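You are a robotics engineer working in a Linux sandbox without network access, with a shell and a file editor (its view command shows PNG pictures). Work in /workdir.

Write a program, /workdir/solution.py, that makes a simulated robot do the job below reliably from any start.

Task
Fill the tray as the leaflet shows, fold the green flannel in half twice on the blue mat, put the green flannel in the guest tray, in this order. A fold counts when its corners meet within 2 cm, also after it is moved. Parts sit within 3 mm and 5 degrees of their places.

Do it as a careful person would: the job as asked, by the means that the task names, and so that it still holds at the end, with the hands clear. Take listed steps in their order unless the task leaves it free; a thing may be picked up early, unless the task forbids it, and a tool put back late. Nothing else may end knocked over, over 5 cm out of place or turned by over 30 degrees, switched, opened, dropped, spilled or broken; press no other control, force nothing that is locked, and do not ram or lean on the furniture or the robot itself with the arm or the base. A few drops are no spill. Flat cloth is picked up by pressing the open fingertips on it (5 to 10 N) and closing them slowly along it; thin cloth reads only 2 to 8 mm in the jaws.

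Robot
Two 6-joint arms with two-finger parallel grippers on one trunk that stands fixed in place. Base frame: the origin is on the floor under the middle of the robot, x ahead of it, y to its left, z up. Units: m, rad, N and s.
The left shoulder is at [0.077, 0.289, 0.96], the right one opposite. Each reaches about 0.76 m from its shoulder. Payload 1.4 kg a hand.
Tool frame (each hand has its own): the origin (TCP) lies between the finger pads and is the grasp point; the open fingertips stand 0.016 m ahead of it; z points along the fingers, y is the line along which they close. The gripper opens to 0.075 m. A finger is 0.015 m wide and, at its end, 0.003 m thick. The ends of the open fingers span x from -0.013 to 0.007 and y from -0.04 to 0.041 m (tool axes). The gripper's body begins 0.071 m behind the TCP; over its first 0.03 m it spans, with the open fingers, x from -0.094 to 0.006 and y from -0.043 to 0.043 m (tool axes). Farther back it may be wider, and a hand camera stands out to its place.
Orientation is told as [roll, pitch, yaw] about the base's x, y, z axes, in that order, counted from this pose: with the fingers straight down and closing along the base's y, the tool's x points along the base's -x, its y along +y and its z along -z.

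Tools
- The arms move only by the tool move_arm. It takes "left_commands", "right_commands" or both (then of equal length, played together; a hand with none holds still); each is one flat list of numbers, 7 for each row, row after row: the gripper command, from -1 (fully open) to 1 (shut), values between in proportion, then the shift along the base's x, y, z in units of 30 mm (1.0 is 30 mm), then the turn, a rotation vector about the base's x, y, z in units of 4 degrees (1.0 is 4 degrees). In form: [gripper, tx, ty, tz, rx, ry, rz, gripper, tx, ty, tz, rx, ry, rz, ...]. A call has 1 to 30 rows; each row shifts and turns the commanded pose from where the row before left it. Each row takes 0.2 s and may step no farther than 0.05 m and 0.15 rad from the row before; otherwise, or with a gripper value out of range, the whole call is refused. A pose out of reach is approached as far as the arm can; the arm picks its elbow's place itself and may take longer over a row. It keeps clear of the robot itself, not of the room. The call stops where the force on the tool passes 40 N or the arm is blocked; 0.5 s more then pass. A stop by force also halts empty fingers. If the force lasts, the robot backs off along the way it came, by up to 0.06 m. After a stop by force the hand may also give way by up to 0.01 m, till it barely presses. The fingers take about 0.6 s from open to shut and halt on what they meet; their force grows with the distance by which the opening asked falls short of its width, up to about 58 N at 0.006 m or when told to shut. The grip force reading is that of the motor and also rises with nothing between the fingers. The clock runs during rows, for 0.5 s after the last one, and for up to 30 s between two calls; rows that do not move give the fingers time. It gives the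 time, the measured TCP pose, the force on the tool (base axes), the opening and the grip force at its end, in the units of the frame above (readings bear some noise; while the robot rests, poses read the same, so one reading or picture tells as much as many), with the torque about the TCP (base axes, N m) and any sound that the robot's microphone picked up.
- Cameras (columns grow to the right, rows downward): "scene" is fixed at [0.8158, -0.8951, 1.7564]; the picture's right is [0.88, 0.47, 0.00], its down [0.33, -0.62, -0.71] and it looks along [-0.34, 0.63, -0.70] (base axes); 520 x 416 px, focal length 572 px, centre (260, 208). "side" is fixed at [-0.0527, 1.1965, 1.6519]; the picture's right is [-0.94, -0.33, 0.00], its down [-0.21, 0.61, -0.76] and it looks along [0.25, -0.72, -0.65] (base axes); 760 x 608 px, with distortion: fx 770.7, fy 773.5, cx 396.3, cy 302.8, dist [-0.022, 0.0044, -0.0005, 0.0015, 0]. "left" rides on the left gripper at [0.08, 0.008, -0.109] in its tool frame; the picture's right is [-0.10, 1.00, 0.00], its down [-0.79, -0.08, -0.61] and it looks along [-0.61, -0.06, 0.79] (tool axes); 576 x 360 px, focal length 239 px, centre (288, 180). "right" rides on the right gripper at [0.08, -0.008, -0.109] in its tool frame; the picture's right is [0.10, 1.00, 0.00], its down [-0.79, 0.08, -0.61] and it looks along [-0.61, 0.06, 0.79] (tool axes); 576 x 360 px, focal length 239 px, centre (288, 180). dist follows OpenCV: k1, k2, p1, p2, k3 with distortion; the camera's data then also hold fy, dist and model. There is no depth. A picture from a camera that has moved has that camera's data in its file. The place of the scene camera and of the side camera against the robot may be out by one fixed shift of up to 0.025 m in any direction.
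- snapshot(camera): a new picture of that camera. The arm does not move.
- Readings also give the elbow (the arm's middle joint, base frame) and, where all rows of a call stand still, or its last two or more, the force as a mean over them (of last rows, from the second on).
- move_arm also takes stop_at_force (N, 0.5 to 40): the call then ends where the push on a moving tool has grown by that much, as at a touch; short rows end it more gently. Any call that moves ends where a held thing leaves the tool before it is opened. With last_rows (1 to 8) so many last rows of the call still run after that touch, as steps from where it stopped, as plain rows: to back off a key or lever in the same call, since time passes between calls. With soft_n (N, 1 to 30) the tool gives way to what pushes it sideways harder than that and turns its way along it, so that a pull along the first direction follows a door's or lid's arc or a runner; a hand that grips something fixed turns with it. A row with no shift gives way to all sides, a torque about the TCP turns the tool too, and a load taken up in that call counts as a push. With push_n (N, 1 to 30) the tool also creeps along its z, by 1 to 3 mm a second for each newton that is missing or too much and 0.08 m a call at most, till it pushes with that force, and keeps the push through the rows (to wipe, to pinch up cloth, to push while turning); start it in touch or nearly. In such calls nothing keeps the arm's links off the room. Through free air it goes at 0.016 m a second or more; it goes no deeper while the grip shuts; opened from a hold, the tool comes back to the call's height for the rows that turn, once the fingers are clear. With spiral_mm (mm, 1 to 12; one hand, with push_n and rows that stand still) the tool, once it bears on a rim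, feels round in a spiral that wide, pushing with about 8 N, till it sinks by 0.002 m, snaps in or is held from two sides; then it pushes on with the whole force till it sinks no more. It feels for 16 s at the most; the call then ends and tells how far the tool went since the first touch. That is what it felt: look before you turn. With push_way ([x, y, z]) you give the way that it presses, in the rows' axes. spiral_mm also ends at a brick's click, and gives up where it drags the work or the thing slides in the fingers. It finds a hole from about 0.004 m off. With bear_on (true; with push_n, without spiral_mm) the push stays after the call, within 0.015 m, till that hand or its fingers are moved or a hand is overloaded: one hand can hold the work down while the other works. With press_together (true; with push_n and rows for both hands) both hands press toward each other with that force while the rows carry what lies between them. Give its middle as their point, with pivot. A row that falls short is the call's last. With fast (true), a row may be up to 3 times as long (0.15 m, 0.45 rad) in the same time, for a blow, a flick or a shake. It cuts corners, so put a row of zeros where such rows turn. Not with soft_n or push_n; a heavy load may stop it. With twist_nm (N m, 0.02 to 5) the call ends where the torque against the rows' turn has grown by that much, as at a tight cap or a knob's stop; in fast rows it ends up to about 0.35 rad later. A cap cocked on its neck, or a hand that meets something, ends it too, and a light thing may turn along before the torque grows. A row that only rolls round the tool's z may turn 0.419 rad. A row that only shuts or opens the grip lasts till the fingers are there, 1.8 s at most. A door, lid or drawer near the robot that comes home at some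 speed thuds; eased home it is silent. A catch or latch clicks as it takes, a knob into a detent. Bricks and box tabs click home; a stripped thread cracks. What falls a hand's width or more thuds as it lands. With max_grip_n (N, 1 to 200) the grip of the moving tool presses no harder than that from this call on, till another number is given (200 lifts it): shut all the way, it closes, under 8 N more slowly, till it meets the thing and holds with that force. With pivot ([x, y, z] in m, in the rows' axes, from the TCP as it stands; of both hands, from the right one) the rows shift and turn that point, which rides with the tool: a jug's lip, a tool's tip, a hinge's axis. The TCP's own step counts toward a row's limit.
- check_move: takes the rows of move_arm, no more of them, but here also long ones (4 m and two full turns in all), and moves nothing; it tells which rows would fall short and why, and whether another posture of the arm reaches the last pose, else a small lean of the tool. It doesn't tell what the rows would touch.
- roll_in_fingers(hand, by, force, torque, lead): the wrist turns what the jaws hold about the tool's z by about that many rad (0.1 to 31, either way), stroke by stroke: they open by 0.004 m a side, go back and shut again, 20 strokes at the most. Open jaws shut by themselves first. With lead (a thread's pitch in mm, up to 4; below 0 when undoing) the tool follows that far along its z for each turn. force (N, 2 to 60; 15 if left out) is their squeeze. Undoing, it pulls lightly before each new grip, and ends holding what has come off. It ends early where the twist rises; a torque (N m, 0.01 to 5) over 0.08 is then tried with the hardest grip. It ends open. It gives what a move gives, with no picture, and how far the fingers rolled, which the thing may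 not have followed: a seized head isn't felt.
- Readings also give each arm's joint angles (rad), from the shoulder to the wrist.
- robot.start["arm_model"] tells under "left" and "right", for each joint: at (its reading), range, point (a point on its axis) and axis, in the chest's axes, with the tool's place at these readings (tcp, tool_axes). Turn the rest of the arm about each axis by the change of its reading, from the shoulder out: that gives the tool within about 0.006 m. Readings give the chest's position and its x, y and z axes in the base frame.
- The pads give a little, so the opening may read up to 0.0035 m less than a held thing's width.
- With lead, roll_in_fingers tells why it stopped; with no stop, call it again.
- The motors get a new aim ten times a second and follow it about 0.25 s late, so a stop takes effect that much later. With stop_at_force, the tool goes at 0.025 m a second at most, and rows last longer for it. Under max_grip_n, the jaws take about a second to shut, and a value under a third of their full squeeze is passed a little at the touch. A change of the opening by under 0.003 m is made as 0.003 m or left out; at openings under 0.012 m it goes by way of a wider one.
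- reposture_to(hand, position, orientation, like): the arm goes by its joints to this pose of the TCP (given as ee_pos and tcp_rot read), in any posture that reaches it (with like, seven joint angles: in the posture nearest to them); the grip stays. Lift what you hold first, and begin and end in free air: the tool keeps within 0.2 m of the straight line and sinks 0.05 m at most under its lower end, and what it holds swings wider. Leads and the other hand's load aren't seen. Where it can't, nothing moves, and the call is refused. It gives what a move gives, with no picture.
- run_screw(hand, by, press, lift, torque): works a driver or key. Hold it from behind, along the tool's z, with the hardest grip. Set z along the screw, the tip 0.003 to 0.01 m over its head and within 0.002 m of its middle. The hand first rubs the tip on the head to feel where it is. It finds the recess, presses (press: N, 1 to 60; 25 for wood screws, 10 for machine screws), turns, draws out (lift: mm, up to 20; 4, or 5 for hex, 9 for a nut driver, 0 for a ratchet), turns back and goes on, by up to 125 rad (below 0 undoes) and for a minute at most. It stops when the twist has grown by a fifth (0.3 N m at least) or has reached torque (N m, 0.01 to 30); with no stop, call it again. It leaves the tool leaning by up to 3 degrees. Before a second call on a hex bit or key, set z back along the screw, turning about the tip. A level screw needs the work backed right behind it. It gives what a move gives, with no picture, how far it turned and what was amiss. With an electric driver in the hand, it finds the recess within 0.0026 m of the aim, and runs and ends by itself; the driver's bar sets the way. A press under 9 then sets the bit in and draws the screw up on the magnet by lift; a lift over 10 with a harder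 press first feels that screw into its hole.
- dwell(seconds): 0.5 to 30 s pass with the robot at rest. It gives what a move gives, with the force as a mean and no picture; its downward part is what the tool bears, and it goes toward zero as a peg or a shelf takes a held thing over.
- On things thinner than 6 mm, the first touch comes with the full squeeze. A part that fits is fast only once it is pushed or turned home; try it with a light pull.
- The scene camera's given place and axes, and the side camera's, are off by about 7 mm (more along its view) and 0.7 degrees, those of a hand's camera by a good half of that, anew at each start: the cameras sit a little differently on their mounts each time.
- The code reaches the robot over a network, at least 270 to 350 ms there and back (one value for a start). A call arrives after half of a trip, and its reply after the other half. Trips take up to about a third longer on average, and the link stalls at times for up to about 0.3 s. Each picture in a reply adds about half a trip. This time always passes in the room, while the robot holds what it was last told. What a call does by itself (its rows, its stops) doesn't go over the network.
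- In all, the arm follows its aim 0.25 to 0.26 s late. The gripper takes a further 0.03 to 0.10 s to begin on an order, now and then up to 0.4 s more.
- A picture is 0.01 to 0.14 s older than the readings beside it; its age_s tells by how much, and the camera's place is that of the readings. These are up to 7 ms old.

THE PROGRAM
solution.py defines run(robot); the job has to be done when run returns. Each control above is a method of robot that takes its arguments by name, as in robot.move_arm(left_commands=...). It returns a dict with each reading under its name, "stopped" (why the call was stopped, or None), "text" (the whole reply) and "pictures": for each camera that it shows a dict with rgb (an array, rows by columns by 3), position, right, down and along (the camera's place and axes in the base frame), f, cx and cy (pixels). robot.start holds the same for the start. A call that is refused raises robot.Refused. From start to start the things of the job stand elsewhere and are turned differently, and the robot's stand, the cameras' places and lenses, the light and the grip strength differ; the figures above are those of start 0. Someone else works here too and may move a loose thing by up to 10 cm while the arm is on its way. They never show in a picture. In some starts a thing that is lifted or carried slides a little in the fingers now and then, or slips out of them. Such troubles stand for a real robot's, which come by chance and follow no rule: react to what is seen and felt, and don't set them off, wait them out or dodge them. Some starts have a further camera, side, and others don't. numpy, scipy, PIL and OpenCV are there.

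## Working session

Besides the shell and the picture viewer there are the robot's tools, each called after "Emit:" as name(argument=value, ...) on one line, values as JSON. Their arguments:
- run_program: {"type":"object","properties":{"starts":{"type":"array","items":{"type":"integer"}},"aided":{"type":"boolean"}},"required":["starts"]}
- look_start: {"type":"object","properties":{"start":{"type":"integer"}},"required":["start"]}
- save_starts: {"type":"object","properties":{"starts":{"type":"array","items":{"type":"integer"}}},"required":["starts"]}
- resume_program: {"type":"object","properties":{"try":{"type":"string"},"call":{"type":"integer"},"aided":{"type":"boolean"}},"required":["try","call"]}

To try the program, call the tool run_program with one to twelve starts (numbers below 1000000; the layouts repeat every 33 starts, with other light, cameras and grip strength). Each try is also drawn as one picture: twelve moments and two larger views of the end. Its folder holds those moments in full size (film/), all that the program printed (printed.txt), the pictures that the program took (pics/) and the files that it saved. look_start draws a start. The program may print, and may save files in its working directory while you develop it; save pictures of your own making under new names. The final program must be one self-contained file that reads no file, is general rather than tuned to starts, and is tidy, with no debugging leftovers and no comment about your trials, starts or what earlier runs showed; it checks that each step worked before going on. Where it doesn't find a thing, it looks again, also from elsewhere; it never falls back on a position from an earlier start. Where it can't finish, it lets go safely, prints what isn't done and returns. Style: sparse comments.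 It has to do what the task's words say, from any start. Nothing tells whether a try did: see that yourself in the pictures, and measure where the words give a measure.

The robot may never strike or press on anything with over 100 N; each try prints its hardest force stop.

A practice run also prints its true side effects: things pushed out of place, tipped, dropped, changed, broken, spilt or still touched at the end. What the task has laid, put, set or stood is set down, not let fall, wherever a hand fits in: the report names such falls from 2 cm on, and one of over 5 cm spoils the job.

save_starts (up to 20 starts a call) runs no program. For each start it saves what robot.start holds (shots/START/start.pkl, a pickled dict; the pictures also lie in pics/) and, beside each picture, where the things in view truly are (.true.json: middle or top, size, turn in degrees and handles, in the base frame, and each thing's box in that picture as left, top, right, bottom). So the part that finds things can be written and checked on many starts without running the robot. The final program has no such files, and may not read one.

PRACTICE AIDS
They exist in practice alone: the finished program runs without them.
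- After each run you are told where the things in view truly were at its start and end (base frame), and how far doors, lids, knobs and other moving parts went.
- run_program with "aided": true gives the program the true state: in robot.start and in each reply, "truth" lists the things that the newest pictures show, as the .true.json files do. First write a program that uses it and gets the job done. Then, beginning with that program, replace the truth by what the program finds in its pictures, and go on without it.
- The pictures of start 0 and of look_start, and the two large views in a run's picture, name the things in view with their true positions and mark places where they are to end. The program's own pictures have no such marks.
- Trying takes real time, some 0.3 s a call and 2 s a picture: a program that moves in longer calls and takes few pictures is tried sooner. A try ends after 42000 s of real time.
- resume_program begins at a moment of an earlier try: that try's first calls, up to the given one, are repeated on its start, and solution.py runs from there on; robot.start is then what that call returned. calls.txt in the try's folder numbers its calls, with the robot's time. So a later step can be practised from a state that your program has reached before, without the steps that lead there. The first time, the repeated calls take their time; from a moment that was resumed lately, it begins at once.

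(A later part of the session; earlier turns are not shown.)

Emit:
run_program(starts=[196,170,192,173,180,176,185,165,166,169,177,183], aided=true)

```text
start 196: the program ran to its end; ended at 2892 s after 1269 calls; force stops 0; side effects: none; picture: runs/052_start196/film.png
truly, at the start (base frame, m): green mini bottle middle [0.588, -0.173, 0.781], turned -10.0 degrees; orange mini bottle middle [0.545, -0.077, 0.781], turned 97.0 degrees; pink mini bottle middle [0.664, -0.101, 0.781], turned 84.0 degrees; mini toothpaste middle [0.676, 0.07, 0.782], turned 18.0 degrees; teal dish middle [0.339, -0.072, 0.749], turned -15.0 degrees; lilac soap middle [0.489, -0.175, 0.751], turned 145.0 degrees; china pot middle [0.479, -0.091, 0.762], turned -15.0 degrees; red votive candle middle [0.599, -0.119, 0.754], turned -83.0 degrees; bamboo lid middle [0.319, -0.154, 0.753], turned -102.0 degrees; green flannel middle [0.427, 0.426, 0.763], its own corners [[0.511, 0.504, 0.744], [0.443, 0.394, 0.743], [0.493, 0.394, 0.751], [0.313, 0.527, 0.743]], 24% lying open; blue mat top [0.48, 0.525, 0.74], turned 90.0 degrees; guest tray top [0.398, 0.1, 0.748], turned -90.0 degrees; guest tray middle [0.455, 0.1, 0.754], turned -90.0 degrees
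truly, at the end (base frame, m): green mini bottle middle [0.595, 0.178, 0.789], turned 36.0 degrees; orange mini bottle middle [0.595, 0.127, 0.789], turned 142.0 degrees; pink mini bottle middle [0.594, 0.075, 0.789], turned 38.0 degrees; mini toothpaste middle [0.596, 0.023, 0.794], turned -89.0 degrees; teal dish middle [0.537, 0.148, 0.769], turned 90.0 degrees; lilac soap middle [0.536, 0.149, 0.776], turned -90.0 degrees; china pot middle [0.537, 0.045, 0.776], turned 0.0 degrees; red votive candle middle [0.537, 0.045, 0.773], turned -68.0 degrees; bamboo lid middle [0.537, 0.045, 0.806], turned -72.0 degrees; green flannel middle [0.392, 0.095, 0.761], its own corners [[0.313, 0.165, 0.756], [0.321, 0.177, 0.76], [0.325, 0.174, 0.773], [0.314, 0.162, 0.751]], 26% lying open; blue mat top [0.48, 0.525, 0.74], turned 90.0 degrees; guest tray top [0.398, 0.1, 0.748], turned -90.0 degrees
Done.

start 170: the program ran to its end; ended at 5131 s after 2079 calls; force stops 0; side effects: none; picture: runs/052_start170/film.png
truly, at the start (base frame, m): green mini bottle middle [0.535, -0.168, 0.781], turned -31.0 degrees; orange mini bottle middle [0.682, -0.115, 0.781], turned -180.0 degrees; pink mini bottle middle [0.537, -0.244, 0.781], turned 114.0 degrees; mini toothpaste middle [0.612, -0.108, 0.782], turned 159.0 degrees; teal dish middle [0.383, -0.124, 0.749], turned 84.0 degrees; lilac soap middle [0.465, -0.142, 0.751], turned -88.0 degrees; china pot middle [0.461, -0.227, 0.762], turned -163.0 degrees; red votive candle middle [0.656, -0.213, 0.754], turned -156.0 degrees; bamboo lid middle [0.349, -0.223, 0.753], turned 81.0 degrees; green flannel middle [0.526, 0.393, 0.766], its own corners [[0.599, 0.494, 0.743], [0.539, 0.367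, 0.743], [0.591, 0.388, 0.763], [0.417, 0.483, 0.743]], 26% lying open; blue mat top [0.53, 0.475, 0.74], turned 90.0 degrees; guest tray top [0.448, 0.05, 0.748], turned -90.0 degrees; guest tray middle [0.505, 0.05, 0.754], turned -90.0 degrees
truly, at the end (base frame, m): green mini bottle middle [0.651, 0.126, 0.789], turned -3.0 degrees; orange mini bottle middle [0.648, 0.073, 0.789], turned 133.0 degrees; pink mini bottle middle [0.646, 0.021, 0.789], turned 143.0 degrees; teal dish middle [0.593, 0.099, 0.769], turned 88.0 degrees; lilac soap middle [0.59, 0.099, 0.776], turned -91.0 degrees; china pot middle [0.589, -0.005, 0.776], turned -154.0 degrees; bamboo lid middle [0.589, -0.005, 0.806], turned 109.0 degrees; green flannel middle [0.445, 0.058, 0.761], its own corners [[0.371, 0.121, 0.778], [0.358, 0.119, 0.761], [0.365, 0.122, 0.756], [0.365, 0.13, 0.751]], 27% lying open; blue mat top [0.53, 0.475, 0.74], turned 90.0 degrees; guest tray top [0.453, 0.056, 0.748], turned -93.0 degrees; folded pink t-shirt middle [0.495, 0.861, 0.79], turned -90.0 degrees; folded cream t-shirt middle [0.499, 0.854, 0.77], turned -89.0 degrees
Not done: the flannel's corners may be over 2 cm apart.

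start 192: the program ran to its end; ended at 3644 s after 1535 calls; force stops 1, the hardest at 40 N; side effects: none; picture: runs/052_start192/film.png
truly, at the start (base frame, m): green mini bottle middle [0.369, -0.141, 0.781], turned -86.0 degrees; orange mini bottle middle [0.456, -0.22, 0.781], turned -81.0 degrees; pink mini bottle middle [0.615, -0.047, 0.781], turned -59.0 degrees; mini toothpaste middle [0.502, -0.093, 0.782], turned 25.0 degrees; teal dish middle [0.268, -0.084, 0.749], turned -86.0 degrees; lilac soap middle [0.364, -0.084, 0.751], turned 11.0 degrees; china pot middle [0.363, -0.213, 0.762], turned -14.0 degrees; red votive candle middle [0.519, -0.161, 0.754], turned 90.0 degrees; bamboo lid middle [0.247, -0.189, 0.753], turned 98.0 degrees; green flannel middle [0.411, 0.392, 0.765], its own corners [[0.489, 0.431, 0.749], [0.426, 0.362, 0.744], [0.474, 0.364, 0.762], [0.289, 0.483, 0.744]], 22% lying open; blue mat top [0.43, 0.525, 0.74], turned 90.0 degrees; guest tray top [0.348, 0.1, 0.748], turned -90.0 degrees; guest tray middle [0.405, 0.1, 0.754], turned -90.0 degrees
truly, at the end (base frame, m): green mini bottle middle [0.544, 0.177, 0.789], turned -41.0 degrees; orange mini bottle middle [0.544, 0.127, 0.789], turned -45.0 degrees; pink mini bottle middle [0.543, 0.073, 0.789], turned -59.0 degrees; mini toothpaste middle [0.543, 0.023, 0.794], turned 90.0 degrees; teal dish middle [0.486, 0.147, 0.769], turned -89.0 degrees; lilac soap middle [0.489, 0.148, 0.776], turned 90.0 degrees; china pot middle [0.485, 0.045, 0.776], turned -15.0 degrees; bamboo lid middle [0.486, 0.045, 0.806], turned 143.0 degrees; green flannel middle [0.352, 0.095, 0.762], its own corners [[0.276, 0.179, 0.758], [0.283, 0.171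, 0.756], [0.285, 0.176, 0.751], [0.274, 0.16, 0.772]], 26% lying open; blue mat top [0.43, 0.525, 0.74], turned 90.0 degrees; guest tray top [0.348, 0.1, 0.748], turned -90.0 degrees; folded pink t-shirt middle [0.395, 0.911, 0.79], turned -90.0 degrees; folded cream t-shirt middle [0.399, 0.904, 0.77], turned -89.0 degrees
Flannel: the lower half does not lie flat; trying again.
Flannel: a corner is doubled; trying again.
Not done: the flannel's corners may be over 2 cm apart.

start 173: the program ran to its end; ended at 2077 s after 884 calls; force stops 0; side effects: none; picture: runs/052_start173/film.png
truly, at the start (base frame, m): green mini bottle middle [0.576, -0.099, 0.781], turned 129.0 degrees; orange mini bottle middle [0.567, -0.234, 0.781], turned 175.0 degrees; pink mini bottle middle [0.504, -0.212, 0.781], turned -125.0 degrees; mini toothpaste middle [0.449, -0.225, 0.782], turned 65.0 degrees; teal dish middle [0.34, -0.16, 0.749], turned -84.0 degrees; lilac soap middle [0.415, -0.109, 0.751], turned -78.0 degrees; china pot middle [0.495, -0.107, 0.762], turned 149.0 degrees; red votive candle middle [0.587, -0.168, 0.754], turned -28.0 degrees; bamboo lid middle [0.38, -0.256, 0.753], turned 78.0 degrees; green flannel middle [0.451, 0.326, 0.764], its own corners [[0.553, 0.374, 0.744], [0.45, 0.294, 0.743], [0.499, 0.268, 0.744], [0.374, 0.459, 0.743]], 24% lying open; blue mat top [0.48, 0.475, 0.74], turned 90.0 degrees; guest tray top [0.398, 0.05, 0.748], turned -90.0 degrees; guest tray middle [0.455, 0.05, 0.754], turned -90.0 degrees
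truly, at the end (base frame, m): green mini bottle middle [0.594, 0.129, 0.789], turned 158.0 degrees; orange mini bottle middle [0.593, 0.075, 0.789], turned 145.0 degrees; pink mini bottle middle [0.594, 0.025, 0.789], turned 177.0 degrees; mini toothpaste middle [0.593, -0.027, 0.794], turned 88.0 degrees; teal dish middle [0.536, 0.099, 0.769], turned -91.0 degrees; lilac soap middle [0.536, 0.099, 0.776], turned -90.0 degrees; china pot middle [0.537, -0.005, 0.776], turned 151.0 degrees; bamboo lid middle [0.536, -0.005, 0.806], turned 109.0 degrees; green flannel middle [0.398, 0.046, 0.76], its own corners [[0.33, 0.115, 0.779], [0.314, 0.116, 0.764], [0.32, 0.119, 0.757], [0.326, 0.123, 0.751]], 27% lying open; blue mat top [0.48, 0.475, 0.74], turned 90.0 degrees; guest tray top [0.398, 0.05, 0.748], turned -90.0 degrees; folded pink t-shirt middle [0.446, 0.861, 0.79], turned -90.0 degrees; folded cream t-shirt middle [0.449, 0.854, 0.77], turned -89.0 degrees; folded blue t-shirt middle [0.453, 0.858, 0.75], turned -91.0 degrees
Done.

start 180: the program ran to its end; ended at 1095 s after 479 calls; force stops 0; side effects: none; picture: runs/052_start180/film.png
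truly, at the start (base frame, m): green mini bottle middle [0.448, -0.092, 0.781], turned -130.0 degrees; orange mini bottle middle [0.381, -0.175, 0.781], turned -68.0 degrees; pink mini bottle middle [0.194, -0.051, 0.781], turned -68.0 degrees; mini toothpaste middle [0.523, -0.159, 0.782], turned -101.0 degrees; teal dish middle [0.32, -0.084, 0.749], turned 1.0 degrees; lilac soap middle [0.201, -0.198, 0.751], turned -156.0 degrees; china pot middle [0.305, -0.204, 0.762], turned 17.0 degrees; red votive candle middle [0.515, -0.053, 0.754], turned -26.0 degrees; bamboo lid middle [0.22, -0.13, 0.753], turned 7.0 degrees; green flannel middle [0.456, 0.425, 0.765], its own corners [[0.563, 0.461, 0.744], [0.457, 0.39, 0.744], [0.497, 0.349, 0.746], [0.377, 0.564, 0.745]], 24% lying open; blue mat top [0.38, 0.525, 0.74], turned 90.0 degrees; guest tray top [0.298, 0.1, 0.748], turned -90.0 degrees; guest tray middle [0.355, 0.1, 0.754], turned -90.0 degrees
truly, at the end (base frame, m): green mini bottle middle [0.493, 0.179, 0.789], turned -98.0 degrees; orange mini bottle middle [0.494, 0.126, 0.789], turned -8.0 degrees; pink mini bottle middle [0.493, 0.075, 0.789], turned -173.0 degrees; mini toothpaste middle [0.493, 0.023, 0.794], turned -90.0 degrees; teal dish middle [0.435, 0.148, 0.769], turned 90.0 degrees; lilac soap middle [0.436, 0.148, 0.776], turned -90.0 degrees; china pot middle [0.437, 0.043, 0.776], turned 33.0 degrees; red votive candle middle [0.436, 0.044, 0.773], turned -10.0 degrees; bamboo lid middle [0.22, -0.13, 0.753], turned 7.0 degrees; green flannel middle [0.456, 0.425, 0.765], its own corners [[0.563, 0.461, 0.744], [0.457, 0.39, 0.744], [0.497, 0.349, 0.746], [0.377, 0.564, 0.745]], 24% lying open; blue mat top [0.38, 0.525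, 0.74], turned 90.0 degrees; guest tray top [0.298, 0.1, 0.748], turned -90.0 degrees; folded pink t-shirt middle [0.346, 0.911, 0.79], turned -90.0 degrees; folded cream t-shirt middle [0.349, 0.904, 0.77], turned -89.0 degrees; folded blue t-shirt middle [0.353, 0.908, 0.75], turned -91.0 degrees
Tray: the lid could not be put in its place.
Tray: the lid could not be put in its place.
Tray: the lid could not be put in its place.
Not done: the lid is not in its place; the flannel is not folded; the flannel is not in the tray.

start 176: the program ran to its end; ended at 1510 s after 720 calls; force stops 0; side effects: none; picture: runs/052_start176/film.png
truly, at the start (base frame, m): green mini bottle middle [0.42, -0.285, 0.781], turned 129.0 degrees; orange mini bottle middle [0.567, -0.222, 0.781], turned -17.0 degrees; pink mini bottle middle [0.47, -0.154, 0.781], turned -4.0 degrees; mini toothpaste middle [0.38, -0.102, 0.782], turned 74.0 degrees; teal dish middle [0.308, -0.155, 0.749], turned 106.0 degrees; lilac soap middle [0.532, -0.117, 0.751], turned 91.0 degrees; china pot middle [0.349, -0.264, 0.762], turned -33.0 degrees; red votive candle middle [0.391, -0.173, 0.754], turned -133.0 degrees; bamboo lid middle [0.22, -0.177, 0.753], turned 40.0 degrees; green flannel middle [0.429, 0.385, 0.767], its own corners [[0.505, 0.47, 0.767], [0.441, 0.364, 0.743], [0.496, 0.391, 0.758], [0.328, 0.479, 0.743]], 22% lying open; blue mat top [0.38, 0.475, 0.74], turned 90.0 degrees; guest tray top [0.298, 0.05, 0.748], turned -90.0 degrees; guest tray middle [0.355, 0.05, 0.754], turned -90.0 degrees
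truly, at the end (base frame, m): green mini bottle middle [0.493, 0.129, 0.789], turned 174.0 degrees; orange mini bottle middle [0.494, 0.077, 0.789], turned 13.0 degrees; pink mini bottle middle [0.495, 0.025, 0.789], turned 41.0 degrees; mini toothpaste middle [0.493, -0.028, 0.794], turned 90.0 degrees; teal dish middle [0.437, 0.099, 0.769], turned -91.0 degrees; lilac soap middle [0.435, 0.099, 0.776], turned 90.0 degrees; china pot middle [0.437, -0.005, 0.776], turned -32.0 degrees; red votive candle middle [0.436, -0.005, 0.773], turned -149.0 degrees; bamboo lid middle [0.437, -0.005, 0.806], turned 85.0 degrees; green flannel middle [0.304, 0.052, 0.76], its own corners [[0.218, 0.108, 0.757], [0.217, 0.107, 0.751], [0.221, 0.108, 0.771], [0.207, 0.108, 0.765]], 27% lying open; blue mat top [0.38, 0.475, 0.74], turned 90.0 degrees; guest tray top [0.298, 0.05, 0.748], turned -90.0 degrees; folded pink t-shirt middle [0.346, 0.861, 0.79], turned -90.0 degrees; folded cream t-shirt middle [0.349, 0.854, 0.77], turned -89.0 degrees; folded blue t-shirt middle [0.353, 0.858, 0.75], turned -91.0 degrees
Done.

start 185: the program ran to its end; ended at 5027 s after 2049 calls; force stops 1, the hardest at 40 N; side effects: none; picture: runs/052_start185/film.png
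truly, at the start (base frame, m): green mini bottle middle [0.546, -0.232, 0.781], turned -146.0 degrees; orange mini bottle middle [0.448, -0.105, 0.781], turned 1.0 degrees; pink mini bottle middle [0.56, -0.054, 0.781], turned -34.0 degrees; mini toothpaste middle [0.45, -0.179, 0.782], turned 18.0 degrees; teal dish middle [0.219, -0.168, 0.749], turned -12.0 degrees; lilac soap middle [0.314, -0.117, 0.751], turned 69.0 degrees; china pot middle [0.316, -0.225, 0.762], turned -85.0 degrees; red votive candle middle [0.419, -0.247, 0.754], turned -17.0 degrees; bamboo lid middle [0.229, -0.279, 0.753], turned 143.0 degrees; green flannel middle [0.345, 0.362, 0.763], its own corners [[0.454, 0.399, 0.745], [0.342, 0.327, 0.743], [0.39, 0.302, 0.749], [0.285, 0.502, 0.743]], 24% lying open; blue mat top [0.38, 0.475, 0.74], turned 90.0 degrees; guest tray top [0.298, 0.05, 0.748], turned -90.0 degrees; guest tray middle [0.355, 0.05, 0.754], turned -90.0 degrees; leaflet middle [0.713, -0.029, 0.873], turned -85.0 degrees
truly, at the end (base frame, m): green mini bottle middle [0.493, 0.128, 0.789], turned -102.0 degrees; orange mini bottle middle [0.493, 0.077, 0.789], turned 32.0 degrees; pink mini bottle middle [0.495, 0.024, 0.789], turned -34.0 degrees; mini toothpaste middle [0.494, -0.027, 0.794], turned 90.0 degrees; teal dish middle [0.437, 0.099, 0.769], turned 89.0 degrees; lilac soap middle [0.437, 0.1, 0.776], turned 89.0 degrees; china pot middle [0.437, -0.007, 0.776], turned -95.0 degrees; red votive candle middle [0.436, -0.007, 0.773], turned -14.0 degrees; bamboo lid middle [0.438, -0.006, 0.806], turned -172.0 degrees; green flannel middle [0.394, 0.391, 0.745], its own corners [[0.238, 0.246, 0.751], [0.389, 0.261, 0.75], [0.544, 0.527, 0.766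], [0.266, 0.561, 0.744]], 83% lying open; blue mat top [0.38, 0.475, 0.74], turned 90.0 degrees; guest tray top [0.298, 0.05, 0.748], turned -90.0 degrees; folded pink t-shirt middle [0.345, 0.861, 0.79], turned -90.0 degrees; folded cream t-shirt middle [0.349, 0.854, 0.77], turned -89.0 degrees; folded blue t-shirt middle [0.352, 0.858, 0.75], turned -91.0 degrees
Flannel: the lower half does not lie flat; trying again.
Flannel: the lower half does not lie flat; trying again.
Flannel: the lower half does not lie flat; trying again.
Flannel: the folded flannel has no four sides; trying again.
Flannel: the flannel does not come to lie open; trying again.
Not done: the flannel is not folded; the flannel is not in the tray.

start 165: the program ran to its end; ended at 1211 s after 573 calls; force stops 0; side effects: none; picture: runs/052_start165/film.png
truly, at the start (base frame, m): green mini bottle middle [0.665, -0.061, 0.781], turned 22.0 degrees; orange mini bottle middle [0.614, -0.189, 0.781], turned -105.0 degrees; pink mini bottle middle [0.569, -0.277, 0.781], turned 121.0 degrees; mini toothpaste middle [0.668, -0.148, 0.782], turned 118.0 degrees; teal dish middle [0.326, -0.172, 0.749], turned -90.0 degrees; lilac soap middle [0.413, -0.186, 0.751], turned -32.0 degrees; china pot middle [0.439, -0.294, 0.762], turned -32.0 degrees; red votive candle middle [0.5, -0.188, 0.754], turned 49.0 degrees; bamboo lid middle [0.354, -0.287, 0.753], turned 105.0 degrees; green flannel middle [0.51, 0.286, 0.764], its own corners [[0.596, 0.283, 0.748], [0.507, 0.253, 0.743], [0.554, 0.227, 0.76], [0.446, 0.427, 0.744]], 22% lying open; blue mat top [0.48, 0.425, 0.74], turned 90.0 degrees; guest tray top [0.398, 0.0, 0.748], turned -90.0 degrees; guest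 tray middle [0.455, 0.0, 0.754], turned -90.0 degrees
truly, at the end (base frame, m): green mini bottle middle [0.594, 0.079, 0.789], turned 38.0 degrees; orange mini bottle middle [0.593, 0.026, 0.789], turned -90.0 degrees; pink mini bottle middle [0.594, -0.025, 0.789], turned 136.0 degrees; mini toothpaste middle [0.593, -0.077, 0.794], turned 89.0 degrees; teal dish middle [0.536, 0.048, 0.769], turned -90.0 degrees; lilac soap middle [0.537, 0.048, 0.776], turned -89.0 degrees; china pot middle [0.535, -0.055, 0.776], turned -31.0 degrees; red votive candle middle [0.535, -0.053, 0.773], turned 33.0 degrees; bamboo lid middle [0.535, -0.054, 0.806], turned 135.0 degrees; green flannel middle [0.395, 0.003, 0.76], its own corners [[0.327, 0.077, 0.768], [0.322, 0.076, 0.751], [0.312, 0.075, 0.756], [0.319, 0.079, 0.762]], 26% lying open; blue mat top [0.48, 0.425, 0.74], turned 90.0 degrees; guest tray top [0.398, 0.0, 0.748], turned -90.0 degrees; folded pink t-shirt middle [0.446, 0.811, 0.79], turned -90.0 degrees; folded cream t-shirt middle [0.449, 0.804, 0.77], turned -89.0 degrees; folded blue t-shirt middle [0.453, 0.808, 0.75], turned -91.0 degrees
Done.

start 166: the program ran to its end; ended at 1745 s after 832 calls; force stops 0; side effects: none; picture: runs/052_start166/film.png
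truly, at the start (base frame, m): green mini bottle middle [0.536, -0.273, 0.781], turned -89.0 degrees; orange mini bottle middle [0.63, -0.428, 0.781], turned -82.0 degrees; pink mini bottle middle [0.675, -0.314, 0.781], turned 114.0 degrees; mini toothpaste middle [0.674, -0.256, 0.782], turned -103.0 degrees; teal dish middle [0.369, -0.289, 0.749], turned 71.0 degrees; lilac soap middle [0.467, -0.291, 0.751], turned -112.0 degrees; china pot middle [0.523, -0.386, 0.762], turned 83.0 degrees; red votive candle middle [0.706, -0.375, 0.754], turned -124.0 degrees; bamboo lid middle [0.424, -0.379, 0.753], turned 77.0 degrees; green flannel middle [0.526, 0.249, 0.764], its own corners [[0.609, 0.267, 0.748], [0.528, 0.223, 0.743], [0.589, 0.216, 0.75], [0.437, 0.372, 0.743]], 21% lying open; blue mat top [0.53, 0.325, 0.74], turned 90.0 degrees; guest tray top [0.448, -0.1, 0.748], turned -90.0 degrees; guest tray middle [0.505, -0.1, 0.754], turned -90.0 degrees
truly, at the end (base frame, m): green mini bottle middle [0.643, -0.021, 0.789], turned -59.0 degrees; orange mini bottle middle [0.645, -0.073, 0.789], turned -52.0 degrees; pink mini bottle middle [0.645, -0.125, 0.789], turned 114.0 degrees; mini toothpaste middle [0.644, -0.177, 0.794], turned -89.0 degrees; teal dish middle [0.585, -0.051, 0.769], turned 90.0 degrees; lilac soap middle [0.588, -0.052, 0.776], turned -90.0 degrees; china pot middle [0.586, -0.155, 0.776], turned 113.0 degrees; red votive candle middle [0.587, -0.155, 0.773], turned -110.0 degrees; bamboo lid middle [0.587, -0.155, 0.806], turned 107.0 degrees; green flannel middle [0.441, -0.105, 0.76], its own corners [[0.36, -0.035, 0.761], [0.369, -0.031, 0.767], [0.369, -0.028, 0.751], [0.359, -0.036, 0.756]], 26% lying open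; blue mat top [0.53, 0.325, 0.74], turned 90.0 degrees; guest tray top [0.448, -0.1, 0.748], turned -90.0 degrees; folded pink t-shirt middle [0.496, 0.711, 0.79], turned -90.0 degrees; folded cream t-shirt middle [0.499, 0.704, 0.77], turned -89.0 degrees; folded blue t-shirt middle [0.503, 0.708, 0.75], turned -91.0 degrees; blue bath cup middle [0.375, 0.865, 0.756], turned 90.0 degrees
Done.

start 169: the program ran to its end; ended at 2293 s after 1019 calls; force stops 0; side effects: none; picture: runs/052_start169/film.png
truly, at the start (base frame, m): green mini bottle middle [0.486, -0.259, 0.781], turned 156.0 degrees; orange mini bottle middle [0.667, -0.344, 0.781], turned 94.0 degrees; pink mini bottle middle [0.305, -0.247, 0.781], turned -176.0 degrees; mini toothpaste middle [0.657, -0.404, 0.782], turned -177.0 degrees; teal dish middle [0.395, -0.266, 0.749], turned 89.0 degrees; lilac soap middle [0.43, -0.352, 0.751], turned 29.0 degrees; china pot middle [0.601, -0.32, 0.762], turned 166.0 degrees; red votive candle middle [0.512, -0.409, 0.754], turned 168.0 degrees; bamboo lid middle [0.345, -0.372, 0.753], turned -112.0 degrees; green flannel middle [0.526, 0.157, 0.764], its own corners [[0.612, 0.175, 0.749], [0.527, 0.133, 0.743], [0.583, 0.119, 0.752], [0.439, 0.28, 0.743]], 21% lying open; blue mat top [0.48, 0.325, 0.74], turned 90.0 degrees; guest tray top [0.398, -0.1, 0.748], turned -90.0 degrees; guest tray middle [0.455, -0.1, 0.754], turned -90.0 degrees
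truly, at the end (base frame, m): green mini bottle middle [0.593, -0.022, 0.789], turned 172.0 degrees; orange mini bottle middle [0.593, -0.073, 0.789], turned 110.0 degrees; pink mini bottle middle [0.594, -0.125, 0.789], turned 169.0 degrees; mini toothpaste middle [0.595, -0.177, 0.794], turned 89.0 degrees; teal dish middle [0.535, -0.051, 0.769], turned 88.0 degrees; lilac soap middle [0.538, -0.052, 0.776], turned 90.0 degrees; china pot middle [0.537, -0.155, 0.776], turned -178.0 degrees; red votive candle middle [0.537, -0.155, 0.773], turned -175.0 degrees; bamboo lid middle [0.537, -0.155, 0.806], turned -82.0 degrees; green flannel middle [0.389, -0.101, 0.76], its own corners [[0.31, -0.029, 0.751], [0.302, -0.033, 0.755], [0.306, -0.035, 0.765], [0.311, -0.039, 0.774]], 26% lying open; blue mat top [0.48, 0.325, 0.74], turned 90.0 degrees; guest tray top [0.398, -0.1, 0.748], turned -90.0 degrees; folded pink t-shirt middle [0.446, 0.711, 0.79], turned -90.0 degrees; folded cream t-shirt middle [0.449, 0.704, 0.77], turned -89.0 degrees; folded blue t-shirt middle [0.453, 0.708, 0.75], turned -91.0 degrees
Done.

start 177: the program ran to its end; ended at 1342 s after 648 calls; force stops 0; side effects: none; picture: runs/052_start177/film.png
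truly, at the start (base frame, m): green mini bottle middle [0.662, -0.234, 0.781], turned 101.0 degrees; orange mini bottle middle [0.652, -0.401, 0.781], turned 58.0 degrees; pink mini bottle middle [0.419, -0.261, 0.781], turned -14.0 degrees; mini toothpaste middle [0.638, -0.32, 0.782], turned -108.0 degrees; teal dish middle [0.34, -0.301, 0.749], turned -118.0 degrees; lilac soap middle [0.525, -0.303, 0.751], turned 129.0 degrees; china pot middle [0.424, -0.345, 0.762], turned -96.0 degrees; red votive candle middle [0.583, -0.392, 0.754], turned 95.0 degrees; bamboo lid middle [0.342, -0.4, 0.753], turned -4.0 degrees; green flannel middle [0.451, 0.213, 0.764], its own corners [[0.535, 0.236, 0.745], [0.454, 0.188, 0.743], [0.514, 0.18, 0.757], [0.36, 0.333, 0.743]], 21% lying open; blue mat top [0.48, 0.325, 0.74], turned 90.0 degrees; guest tray top [0.398, -0.1, 0.748], turned -90.0 degrees; guest tray middle [0.455, -0.1, 0.754], turned -90.0 degrees
truly, at the end (base frame, m): green mini bottle middle [0.594, -0.021, 0.789], turned 130.0 degrees; orange mini bottle middle [0.594, -0.073, 0.789], turned 88.0 degrees; pink mini bottle middle [0.595, -0.125, 0.789], turned -14.0 degrees; mini toothpaste middle [0.593, -0.177, 0.794], turned -89.0 degrees; teal dish middle [0.536, -0.05, 0.769], turned -90.0 degrees; lilac soap middle [0.535, -0.052, 0.776], turned 91.0 degrees; china pot middle [0.537, -0.156, 0.776], turned -81.0 degrees; red votive candle middle [0.537, -0.154, 0.773], turned 110.0 degrees; bamboo lid middle [0.536, -0.155, 0.806], turned 27.0 degrees; green flannel middle [0.397, -0.095, 0.761], its own corners [[0.309, -0.038, 0.757], [0.309, -0.038, 0.751], [0.32, -0.032, 0.77], [0.307, -0.033, 0.764]], 26% lying open; blue mat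 top [0.48, 0.325, 0.74], turned 90.0 degrees; guest tray top [0.398, -0.1, 0.748], turned -90.0 degrees; folded pink t-shirt middle [0.446, 0.711, 0.79], turned -90.0 degrees; folded cream t-shirt middle [0.449, 0.704, 0.77], turned -89.0 degrees; folded blue t-shirt middle [0.453, 0.708, 0.75], turned -91.0 degrees; blue bath cup middle [0.325, 0.865, 0.756], turned 90.0 degrees
Done.

start 183: the program ran to its end; ended at 2610 s after 1115 calls; force stops 4, the hardest at 40 N; side effects: none; picture: runs/052_start183/film.png
truly, at the start (base frame, m): green mini bottle middle [0.362, -0.352, 0.781], turned -119.0 degrees; orange mini bottle middle [0.528, -0.388, 0.781], turned 168.0 degrees; pink mini bottle middle [0.501, -0.314, 0.781], turned 33.0 degrees; mini toothpaste middle [0.514, -0.245, 0.782], turned -159.0 degrees; teal dish middle [0.261, -0.274, 0.749], turned -111.0 degrees; lilac soap middle [0.588, -0.278, 0.751], turned 97.0 degrees; china pot middle [0.3, -0.433, 0.762], turned 31.0 degrees; red votive candle middle [0.619, -0.373, 0.754], turned 3.0 degrees; bamboo lid middle [0.389, -0.283, 0.753], turned -143.0 degrees; green flannel middle [0.48, 0.215, 0.763], its own corners [[0.553, 0.305, 0.744], [0.493, 0.182, 0.743], [0.546, 0.185, 0.751], [0.366, 0.314, 0.743]], 24% lying open; blue mat top [0.43, 0.325, 0.74], turned 90.0 degrees; guest tray top [0.348, -0.1, 0.748], turned -90.0 degrees; guest tray middle [0.405, -0.1, 0.754], turned -90.0 degrees
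truly, at the end (base frame, m): green mini bottle middle [0.544, -0.021, 0.789], turned -74.0 degrees; orange mini bottle middle [0.544, -0.073, 0.789], turned -177.0 degrees; pink mini bottle middle [0.544, -0.125, 0.789], turned 33.0 degrees; mini toothpaste middle [0.543, -0.177, 0.794], turned -90.0 degrees; teal dish middle [0.486, -0.051, 0.769], turned -90.0 degrees; lilac soap middle [0.485, -0.05, 0.776], turned 90.0 degrees; china pot middle [0.485, -0.156, 0.776], turned 74.0 degrees; red votive candle middle [0.484, -0.156, 0.773], turned 17.0 degrees; bamboo lid middle [0.484, -0.155, 0.806], turned -127.0 degrees; green flannel middle [0.346, -0.108, 0.76], its own corners [[0.269, -0.032, 0.757], [0.274, -0.031, 0.751], [0.278, -0.041, 0.777], [0.264, -0.039, 0.764]], 26% lying open; blue mat top [0.43, 0.325, 0.74], turned 90.0 degrees; guest tray top [0.348, -0.1, 0.748], turned -90.0 degrees; folded pink t-shirt middle [0.396, 0.711, 0.79], turned -90.0 degrees; blue bath cup middle [0.275, 0.865, 0.756], turned 90.0 degrees
Done.
```

```bash
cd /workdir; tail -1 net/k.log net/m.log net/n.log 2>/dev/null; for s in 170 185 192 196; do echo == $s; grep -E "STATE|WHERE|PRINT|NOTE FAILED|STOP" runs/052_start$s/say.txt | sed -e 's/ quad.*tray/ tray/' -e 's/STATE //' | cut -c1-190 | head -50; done
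```

```text
== 170
[831 1753s] F2 plain d10.3 z3.5 s154 P0.15 est 35 ((8,0),(-6,8),(27,-2)) true 35 ((11,-2),(-5,7),(30,4)) z(3,8,35,18) tray (0,0)-90.0
[857 1818s] mat DOUBT d5.0 z3.4 s144 P1.00 est 14 ((-2,2),(12,3),(-2,0)) true 37 ((-2,0),(12,2),(35,4)) z(3,8,19,15) tray (0,0)-90.0
[883 1882s] mat DOUBT d4.3 z3.4 s146 P0.99 est 17 ((0,-2),(15,-3),(0,-5)) true 37 ((1,-4),(16,-3),(37,-1)) z(3,8,22,14) tray (0,0)-90.0
[908 1937s] bay DOUBT d4.0 z6.1 s140 P0.97 est 14 ((-2,2),(2,-11),(-2,2)) true 34 ((-1,2),(2,-9),(3,-32)) z(11,17,42,29) tray (0,0)-90.0
[932 1985s] bay DOUBT d1.1 z6.1 s148 P0.00 est 30 ((0,0),(-3,-29),(-6,-5)) true 40 ((-7,-4),(-5,-28),(-3,-40)) z(12,20,44,24) tray (0,0)-90.0
[959 2060s] mat plain d5.9 z3.3 s150 P0.00 est 29 ((2,-2),(29,2),(11,-5)) true 45 ((10,-5),(29,3),(45,4)) z(3,7,26,15) tray (0,0)-90.0
[1148 2577s] F2 DOUBT d1.9 z4.8 s145 P0.17 est 23 ((-2,0),(14,3),(-5,0)) true 42 ((25,-2),(1,7),(-16,5)) z(3,8,33,3) tray (0,0)-90.0
[1174 2642s] mat DOUBT d4.1 z5.4 s138 P0.00 est 26 ((0,0),(5,10),(-21,12)) true 25 ((12,-10),(17,1),(-8,3)) z(3,7,35,4) tray (0,0)-90.0
[1617 3875s] F2 plain d20.0 z3.4 s155 P0.06 est 23 ((3,-21),(-2,-9),(3,-21)) true 28 ((9,5),(-3,-10),(2,-22)) z(3,7,35,8) tray (0,0)-90.0
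[1641 3936s] mat plain d5.1 z3.7 s160 P0.04 est 27 ((2,0),(-8,-3),(5,-24)) true 37 ((-1,14),(-8,-3),(4,-23)) z(3,8,18,3) tray (0,0)-90.0
[1806 4382s] STOP stopped in row 5 (right hand): the held thing left the tool; the commanded pose is now the measured one [] {'left': array([0.559, 0.48 , 0.768]), 'right': array([0.322, 0.2
[2052 5063s] F2 plain d20.0 z3.5 s154 P0.00 est 30 ((20,0),(-2,14),(8,-3)) true 36 ((33,2),(-1,14),(8,-4)) z(3,8,40,21) tray (5,4)-93.0
[2077 5124s] bay plain d4.0 z3.6 s153 P0.98 est 15 ((0,0),(8,-9),(-8,-9)) true 13 ((0,-8),(6,-9),(-7,-11)) z(11,16,38,21) tray (5,4)-93.0
[2079 5130s] PRINT Not done: the flannel's corners may be over 2 cm apart.
== 185
[627 1258s] PRINT Flannel: the lower half does not lie flat; trying again.
[627 1258s] WHERE fold_twice:2756 fold_once:2668 Trouble('the lower half does not lie flat')
[703 1461s] F2 DOUBT d8.7 z3.3 s147 P0.00 est 28 ((-2,6),(-12,17),(-21,17)) true 26 ((-1,5),(-12,16),(-21,15)) z(3,8,39,15) tray (0,0)-90.0
[727 1525s] mat DOUBT d4.9 z3.5 s146 P0.26 est 21 ((-5,0),(-12,15),(-20,8)) true 21 ((-5,-1),(-12,16),(-20,7)) z(3,8,25,14) tray (0,0)-90.0
[751 1584s] mat DOUBT d6.0 z6.3 s148 P0.04 est 23 ((5,-5),(-5,17),(-8,3)) true 24 ((5,-8),(-4,14),(-9,-2)) z(3,6,30,15) tray (0,0)-90.0
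[879 1918s] F2 DOUBT d4.5 z4.1 s149 P0.00 est 29 ((2,0),(8,-2),(-20,0)) true 28 ((0,-1),(6,-2),(-22,-1)) z(3,9,31,19) tray (0,0)-90.0
[903 1982s] mat DOUBT d4.2 z6.9 s142 P0.00 est 27 ((2,0),(20,-6),(-6,-3)) true 30 ((-8,-6),(-1,-7),(-30,-5)) z(3,7,20,10) tray (0,0)-90.0
[1029 2307s] F2 plain d5.3 z3.7 s157 P0.95 est 17 ((0,0),(9,-9),(-8,-8)) true 16 ((1,-1),(9,-9),(-7,-7)) z(3,9,32,36) tray (0,0)-90.0
[1054 2363s] bay DOUBT d4.1 z5.6 s155 P1.00 est 13 ((0,0),(-8,-9),(-8,0)) true 16 ((-7,3),(-13,-9),(-14,0)) z(11,17,28,22) tray (0,0)-90.0
[1078 2412s] bay DOUBT d2.1 z4.7 s158 P0.24 est 21 ((-2,0),(-15,-12),(-18,-7)) true 21 ((-15,-6),(-15,-14),(-19,-9)) z(11,15,26,20) tray (0,0)-90.0
[1102 2461s] bay plain d29.7 z4.3 s160 P0.04 est 39 ((28,24),(2,-5),(-2,0)) true 40 ((-30,-24),(-28,-28),(-32,-23)) z(11,11,23,16) tray (0,0)-90.0
[1129 2533s] mat plain d23.2 z3.9 s163 P0.07 est 53 ((-33,37),(6,3),(2,-2)) true 52 ((36,-38),(40,-34),(36,-38)) z(6,3,15,9) tray (0,0)-90.0
[1220 2752s] PRINT Flannel: the lower half does not lie flat; trying again.
[1220 2752s] WHERE fold_twice:2756 fold_once:2668 Trouble('the lower half does not lie flat')
[1244 2830s] STOP stopped in row 9 (left hand): the held thing left the tool; the commanded pose is now the measured one [] {'left': array([0.333, 0.545, 0.746]), 'right': array([0.328, 0.28
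[1295 2962s] F2 DOUBT d4.9 z3.7 s148 P0.00 est 27 ((3,3),(-8,15),(-18,11)) true 25 ((5,3),(-8,15),(-19,10)) z(3,8,42,44) tray (0,0)-90.0
[1319 3023s] mat DOUBT d16.2 z3.1 s147 P0.00 est 32 ((-17,3),(-21,20),(-32,12)) true 32 ((-15,3),(-20,20),(-30,12)) z(3,4,28,24) tray (0,0)-90.0
[1611 3850s] F2 plain d14.0 z3.1 s157 P0.93 est 18 ((12,-3),(18,0),(14,-9)) true 16 ((10,-4),(16,0),(13,-9)) z(3,15,26,23) tray (0,0)-90.0
[1615 3859s] STOP stopped in row 4 (left hand): the force on the tool passed its limit at 40 N (the readings are from after the stop); the commanded pose is now the measured one [] {'left': 
[1637 3907s] bay plain d11.6 z4.5 s155 P0.00 est 28 ((-5,-8),(0,-24),(-14,-24)) true 29 ((-5,-8),(-1,-23),(-15,-25)) z(11,23,31,27) tray (0,0)-90.0
[1661 3956s] bay plain d5.3 z4.3 s155 P0.00 est 30 ((-2,0),(-3,-23),(-15,-26)) true 32 ((-8,-8),(-3,-24),(-15,-28)) z(11,22,31,27) tray (0,0)-90.0
[1689 4032s] mat plain d10.9 z3.5 s151 P0.00 est 28 ((5,-8),(23,-5),(23,-15)) true 29 ((4,-9),(23,-5),(24,-16)) z(3,9,21,17) tray (0,0)-90.0
[1767 4254s] STOP stopped in row 8 (left hand): the held thing left the tool; the commanded pose is now the measured one [] {'left': array([0.478, 0.486, 0.752])}
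[1837 4470s] STOP stopped in row 9 (left hand): the held thing left the tool; the commanded pose is now the measured one [] {'left': array([0.348, 0.513, 0.746])}
[1920 4679s] PRINT Flannel: the lower half does not lie flat; trying again.
[1920 4679s] WHERE fold_twice:2756 fold_once:2668 Trouble('the lower half does not lie flat')
[1976 4828s] PRINT Flannel: the folded flannel has no four sides; trying again.
[1976 4828s] WHERE fold_twice:2758 quad:2169 Trouble('the folded flannel has no four sides')
[2046 5022s] PRINT Flannel: the flannel does not come to lie open; trying again.
[2046 5022s] WHERE fold_twice:2756 lay_out:2752 Trouble('the flannel does not come to lie open')
[2049 5027s] PRINT Not done: the flannel is not folded; the flannel is not in the tray.
== 192
[628 1221s] F2 plain d8.0 z3.8 s157 P0.06 est 27 ((11,-9),(-3,5),(14,-12)) true 28 ((-9,4),(-4,4),(13,-14)) z(3,7,21,15) tray (0,-0)-90.0
[652 1280s] mat plain d6.6 z4.9 s152 P0.30 est 24 ((-6,5),(-5,9),(9,5)) true 24 ((-7,7),(-3,9),(11,-9)) z(3,7,14,13) tray (0,-0)-90.0
[777 1616s] PRINT Flannel: the lower half does not lie flat; trying again.
[777 1616s] WHERE fold_twice:2756 fold_once:2668 Trouble('the lower half does not lie flat')
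[853 1813s] F2 plain d9.6 z4.1 s157 P0.17 est 21 ((-2,0),(-9,3),(12,-3)) true 48 ((-2,0),(-8,3),(40,1)) z(5,20,26,15) tray (0,-0)-90.0
[877 1871s] mat DOUBT d12.3 z4.1 s146 P0.68 est 19 ((8,-9),(-2,6),(15,2)) true 33 ((7,-9),(-2,4),(30,-4)) z(4,8,18,14) tray (0,-0)-90.0
[901 1935s] mat DOUBT d11.0 z4.1 s138 P0.00 est 32 ((-14,0),(-23,21),(-8,9)) true 38 ((-15,2),(-23,23),(12,7)) z(5,7,23,23) tray (0,-0)-90.0
[1042 2326s] F2 DOUBT d6.8 z5.0 s144 P0.04 est 23 ((-2,2),(-11,8),(0,-12)) true 48 ((-1,2),(-10,9),(32,-14)) z(3,8,37,21) tray (0,-0)-90.0
[1072 2396s] mat DOUBT d1.1 z4.3 s143 P0.00 est 34 ((-2,-2),(11,-9),(20,-27)) true 59 ((-21,-2),(-11,-10),(32,-29)) z(3,3,36,13) tray (0,-0)-90.0
[1226 2818s] PRINT Flannel: a corner is doubled; trying again.
[1226 2818s] WHERE fold_twice:2756 fold_once:2648 take_near_corners:2635 Trouble('a corner is doubled')
[1310 3050s] F2 plain d8.8 z3.1 s154 P0.51 est 20 ((5,5),(2,6),(-8,-5)) true 20 ((6,4),(-1,4),(-9,-9)) z(3,8,38,33) tray (0,-0)-90.0
[1334 3110s] mat plain d28.0 z3.7 s152 P0.00 est 38 ((24,-20),(24,-12),(24,-30)) true 38 ((24,-20),(25,-11),(24,-29)) z(4,6,19,11) tray (0,-0)-90.0
[1452 3442s] F2 DOUBT d5.2 z4.4 s145 P0.14 est 22 ((-2,2),(0,-5),(-20,5)) true 39 ((-19,8),(-19,3),(-37,12)) z(4,3,22,3) tray (0,-0)-90.0
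[1482 3515s] mat DOUBT d5.3 z5.7 s150 P0.72 est 20 ((3,2),(14,-3),(-5,-3)) true 19 ((-3,-5),(0,-8),(-18,-7)) z(3,8,23,4) tray (0,-0)-90.0
[1506 3580s] mat DOUBT d4.5 z6.1 s154 P0.29 est 21 ((0,2),(12,-3),(-9,-5)) true 20 ((2,-10),(9,-14),(-11,-15)) z(3,8,23,7) tray (0,-0)-90.0
[1510 3588s] STOP stopped in row 3 (left hand): the force on the tool passed its limit at 40 N (the readings are from after the stop); the commanded pose is now the measured one [] {'left': 
[1532 3636s] bay plain d5.3 z5.2 s152 P0.57 est 20 ((0,-3),(-8,-17),(-5,3)) true 19 ((-2,-5),(-11,-16),(-9,3)) z(11,16,32,18) tray (0,-0)-90.0
[1535 3644s] PRINT Not done: the flannel's corners may be over 2 cm apart.
== 196
[575 1104s] STOP stopped in row 8 (left hand): the held thing left the tool; the commanded pose is now the measured one [] {'left': array([0.35 , 0.515, 0.75 ])}
[699 1448s] F2 plain d6.9 z4.0 s154 P0.98 est 15 ((-6,-2),(-3,6),(-9,12)) true 13 ((-6,-3),(-4,5),(-9,10)) z(4,8,31,29) tray (0,-0)-90.0
[724 1509s] bay DOUBT d2.9 z5.2 s156 P0.94 est 17 ((0,2),(15,-3),(15,2)) true 16 ((-6,1),(9,-4),(9,0)) z(11,17,31,25) tray (0,-0)-90.0
[748 1562s] bay plain d6.1 z3.8 s156 P0.75 est 19 ((-3,3),(14,-5),(12,-2)) true 19 ((-4,3),(13,-5),(12,-1)) z(11,17,30,24) tray (0,-0)-90.0
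[772 1613s] bay plain d4.8 z4.2 s158 P0.51 est 20 ((-2,2),(15,-8),(11,-6)) true 20 ((-3,3),(14,-8),(9,-6)) z(11,17,31,25) tray (0,-0)-90.0
[796 1666s] bay plain d5.5 z4.2 s157 P0.13 est 22 ((0,5),(18,-6),(12,-5)) true 22 ((-2,4),(18,-6),(11,-4)) z(11,17,31,25) tray (0,-0)-90.0
[821 1734s] mat plain d6.5 z4.4 s156 P0.01 est 26 ((-5,-3),(3,23),(2,14)) true 26 ((-5,-3),(2,22),(0,14)) z(3,9,23,17) tray (0,-0)-90.0
[941 2057s] F2 plain d5.8 z3.0 s156 P1.00 est 11 ((3,0),(3,8),(-3,-2)) true 12 ((5,0),(4,9),(-2,-1)) z(3,8,46,39) tray (0,-0)-90.0
[966 2115s] bay DOUBT d1.6 z6.9 s158 P1.00 est 12 ((0,0),(8,-8),(-2,-5)) true 13 ((-4,3),(5,-6),(-5,-3)) z(11,17,36,26) tray (0,-0)-90.0
[990 2168s] bay DOUBT d3.6 z6.2 s158 P1.00 est 14 ((-3,0),(8,-9),(-3,-5)) true 13 ((-8,2),(2,-7),(-8,-3)) z(11,16,34,24) tray (0,-0)-90.0
[1014 2221s] bay DOUBT d2.4 z6.8 s159 P0.98 est 16 ((0,0),(12,-8),(2,-3)) true 16 ((-13,1),(0,-8),(-11,-2)) z(11,15,35,24) tray (0,-0)-90.0
[1038 2279s] bay DOUBT d3.0 z5.6 s159 P0.95 est 16 ((-2,2),(11,-8),(0,-5)) true 17 ((-14,2),(0,-8),(-11,-4)) z(11,15,34,24) tray (0,-0)-90.0
[1062 2337s] bay DOUBT d3.8 z5.9 s159 P0.82 est 18 ((-2,2),(14,-9),(2,-5)) true 18 ((-15,2),(0,-8),(-11,-5)) z(11,15,34,24) tray (0,-0)-90.0
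[1086 2390s] bay DOUBT d3.3 z5.6 s160 P0.74 est 18 ((-2,2),(14,-11),(3,-6)) true 19 ((-14,2),(1,-9),(-9,-5)) z(11,15,33,24) tray (0,-0)-90.0
[1117 2473s] mat plain d15.4 z3.5 s157 P0.14 est 23 ((3,-15),(15,3),(11,-12)) true 22 ((2,-15),(14,3),(10,-11)) z(3,6,24,16) tray (0,-0)-90.0
[1242 2823s] F2 plain d6.5 z4.3 s155 P0.99 est 16 ((0,-6),(-5,-2),(-12,-3)) true 15 ((1,-8),(-4,-2),(-13,-4)) z(3,6,42,27) tray (0,-0)-90.0
[1267 2885s] bay plain d4.5 z4.0 s155 P0.93 est 17 ((0,3),(12,12),(8,15)) true 17 ((-1,3),(11,12),(7,15)) z(11,16,33,20) tray (0,-0)-90.0
[1269 2892s] PRINT Done.
```

```bash
cd /workdir; grep -n -i -E "lid" runs/052_start180/say.txt | cut -c1-200 | head -40; wc -l runs/052_start180/say.txt
```

```text
10:[41 82s] found lid m0.51 c0.78 s3.3 err(-3,1,0)
19:[61 246s] searched lid m0.51 c0.77 s3.4 err(-2,2,-0) tilt0/2
20:[66 291s] searched lid m0.44 c0.68 s4.3 err(-2,3,-0) tilt0/1
21:[71 321s] searched lid m0.50 c0.87 s2.3 err(215,176,17) tilt0/3
249:[445 1024s] next lid
250:[445 1024s] plan lid None
251:[445 1024s] PRINT Tray: the lid could not be put in its place.
252:[445 1024s] trouble green bottle the lid could not be put in its place
253:[460 1056s] next lid
254:[460 1056s] plan lid None
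255:[460 1056s] PRINT Tray: the lid could not be put in its place.
256:[460 1056s] trouble green bottle the lid could not be put in its place
257:[475 1088s] next lid
258:[475 1088s] plan lid None
259:[475 1088s] PRINT Tray: the lid could not be put in its place.
260:[475 1088s] trouble green bottle the lid could not be put in its place
261:[479 1095s] PRINT Not done: the lid is not in its place; the flannel is not folded; the flannel is not in the tray.
262 runs/052_start180/say.txt
```

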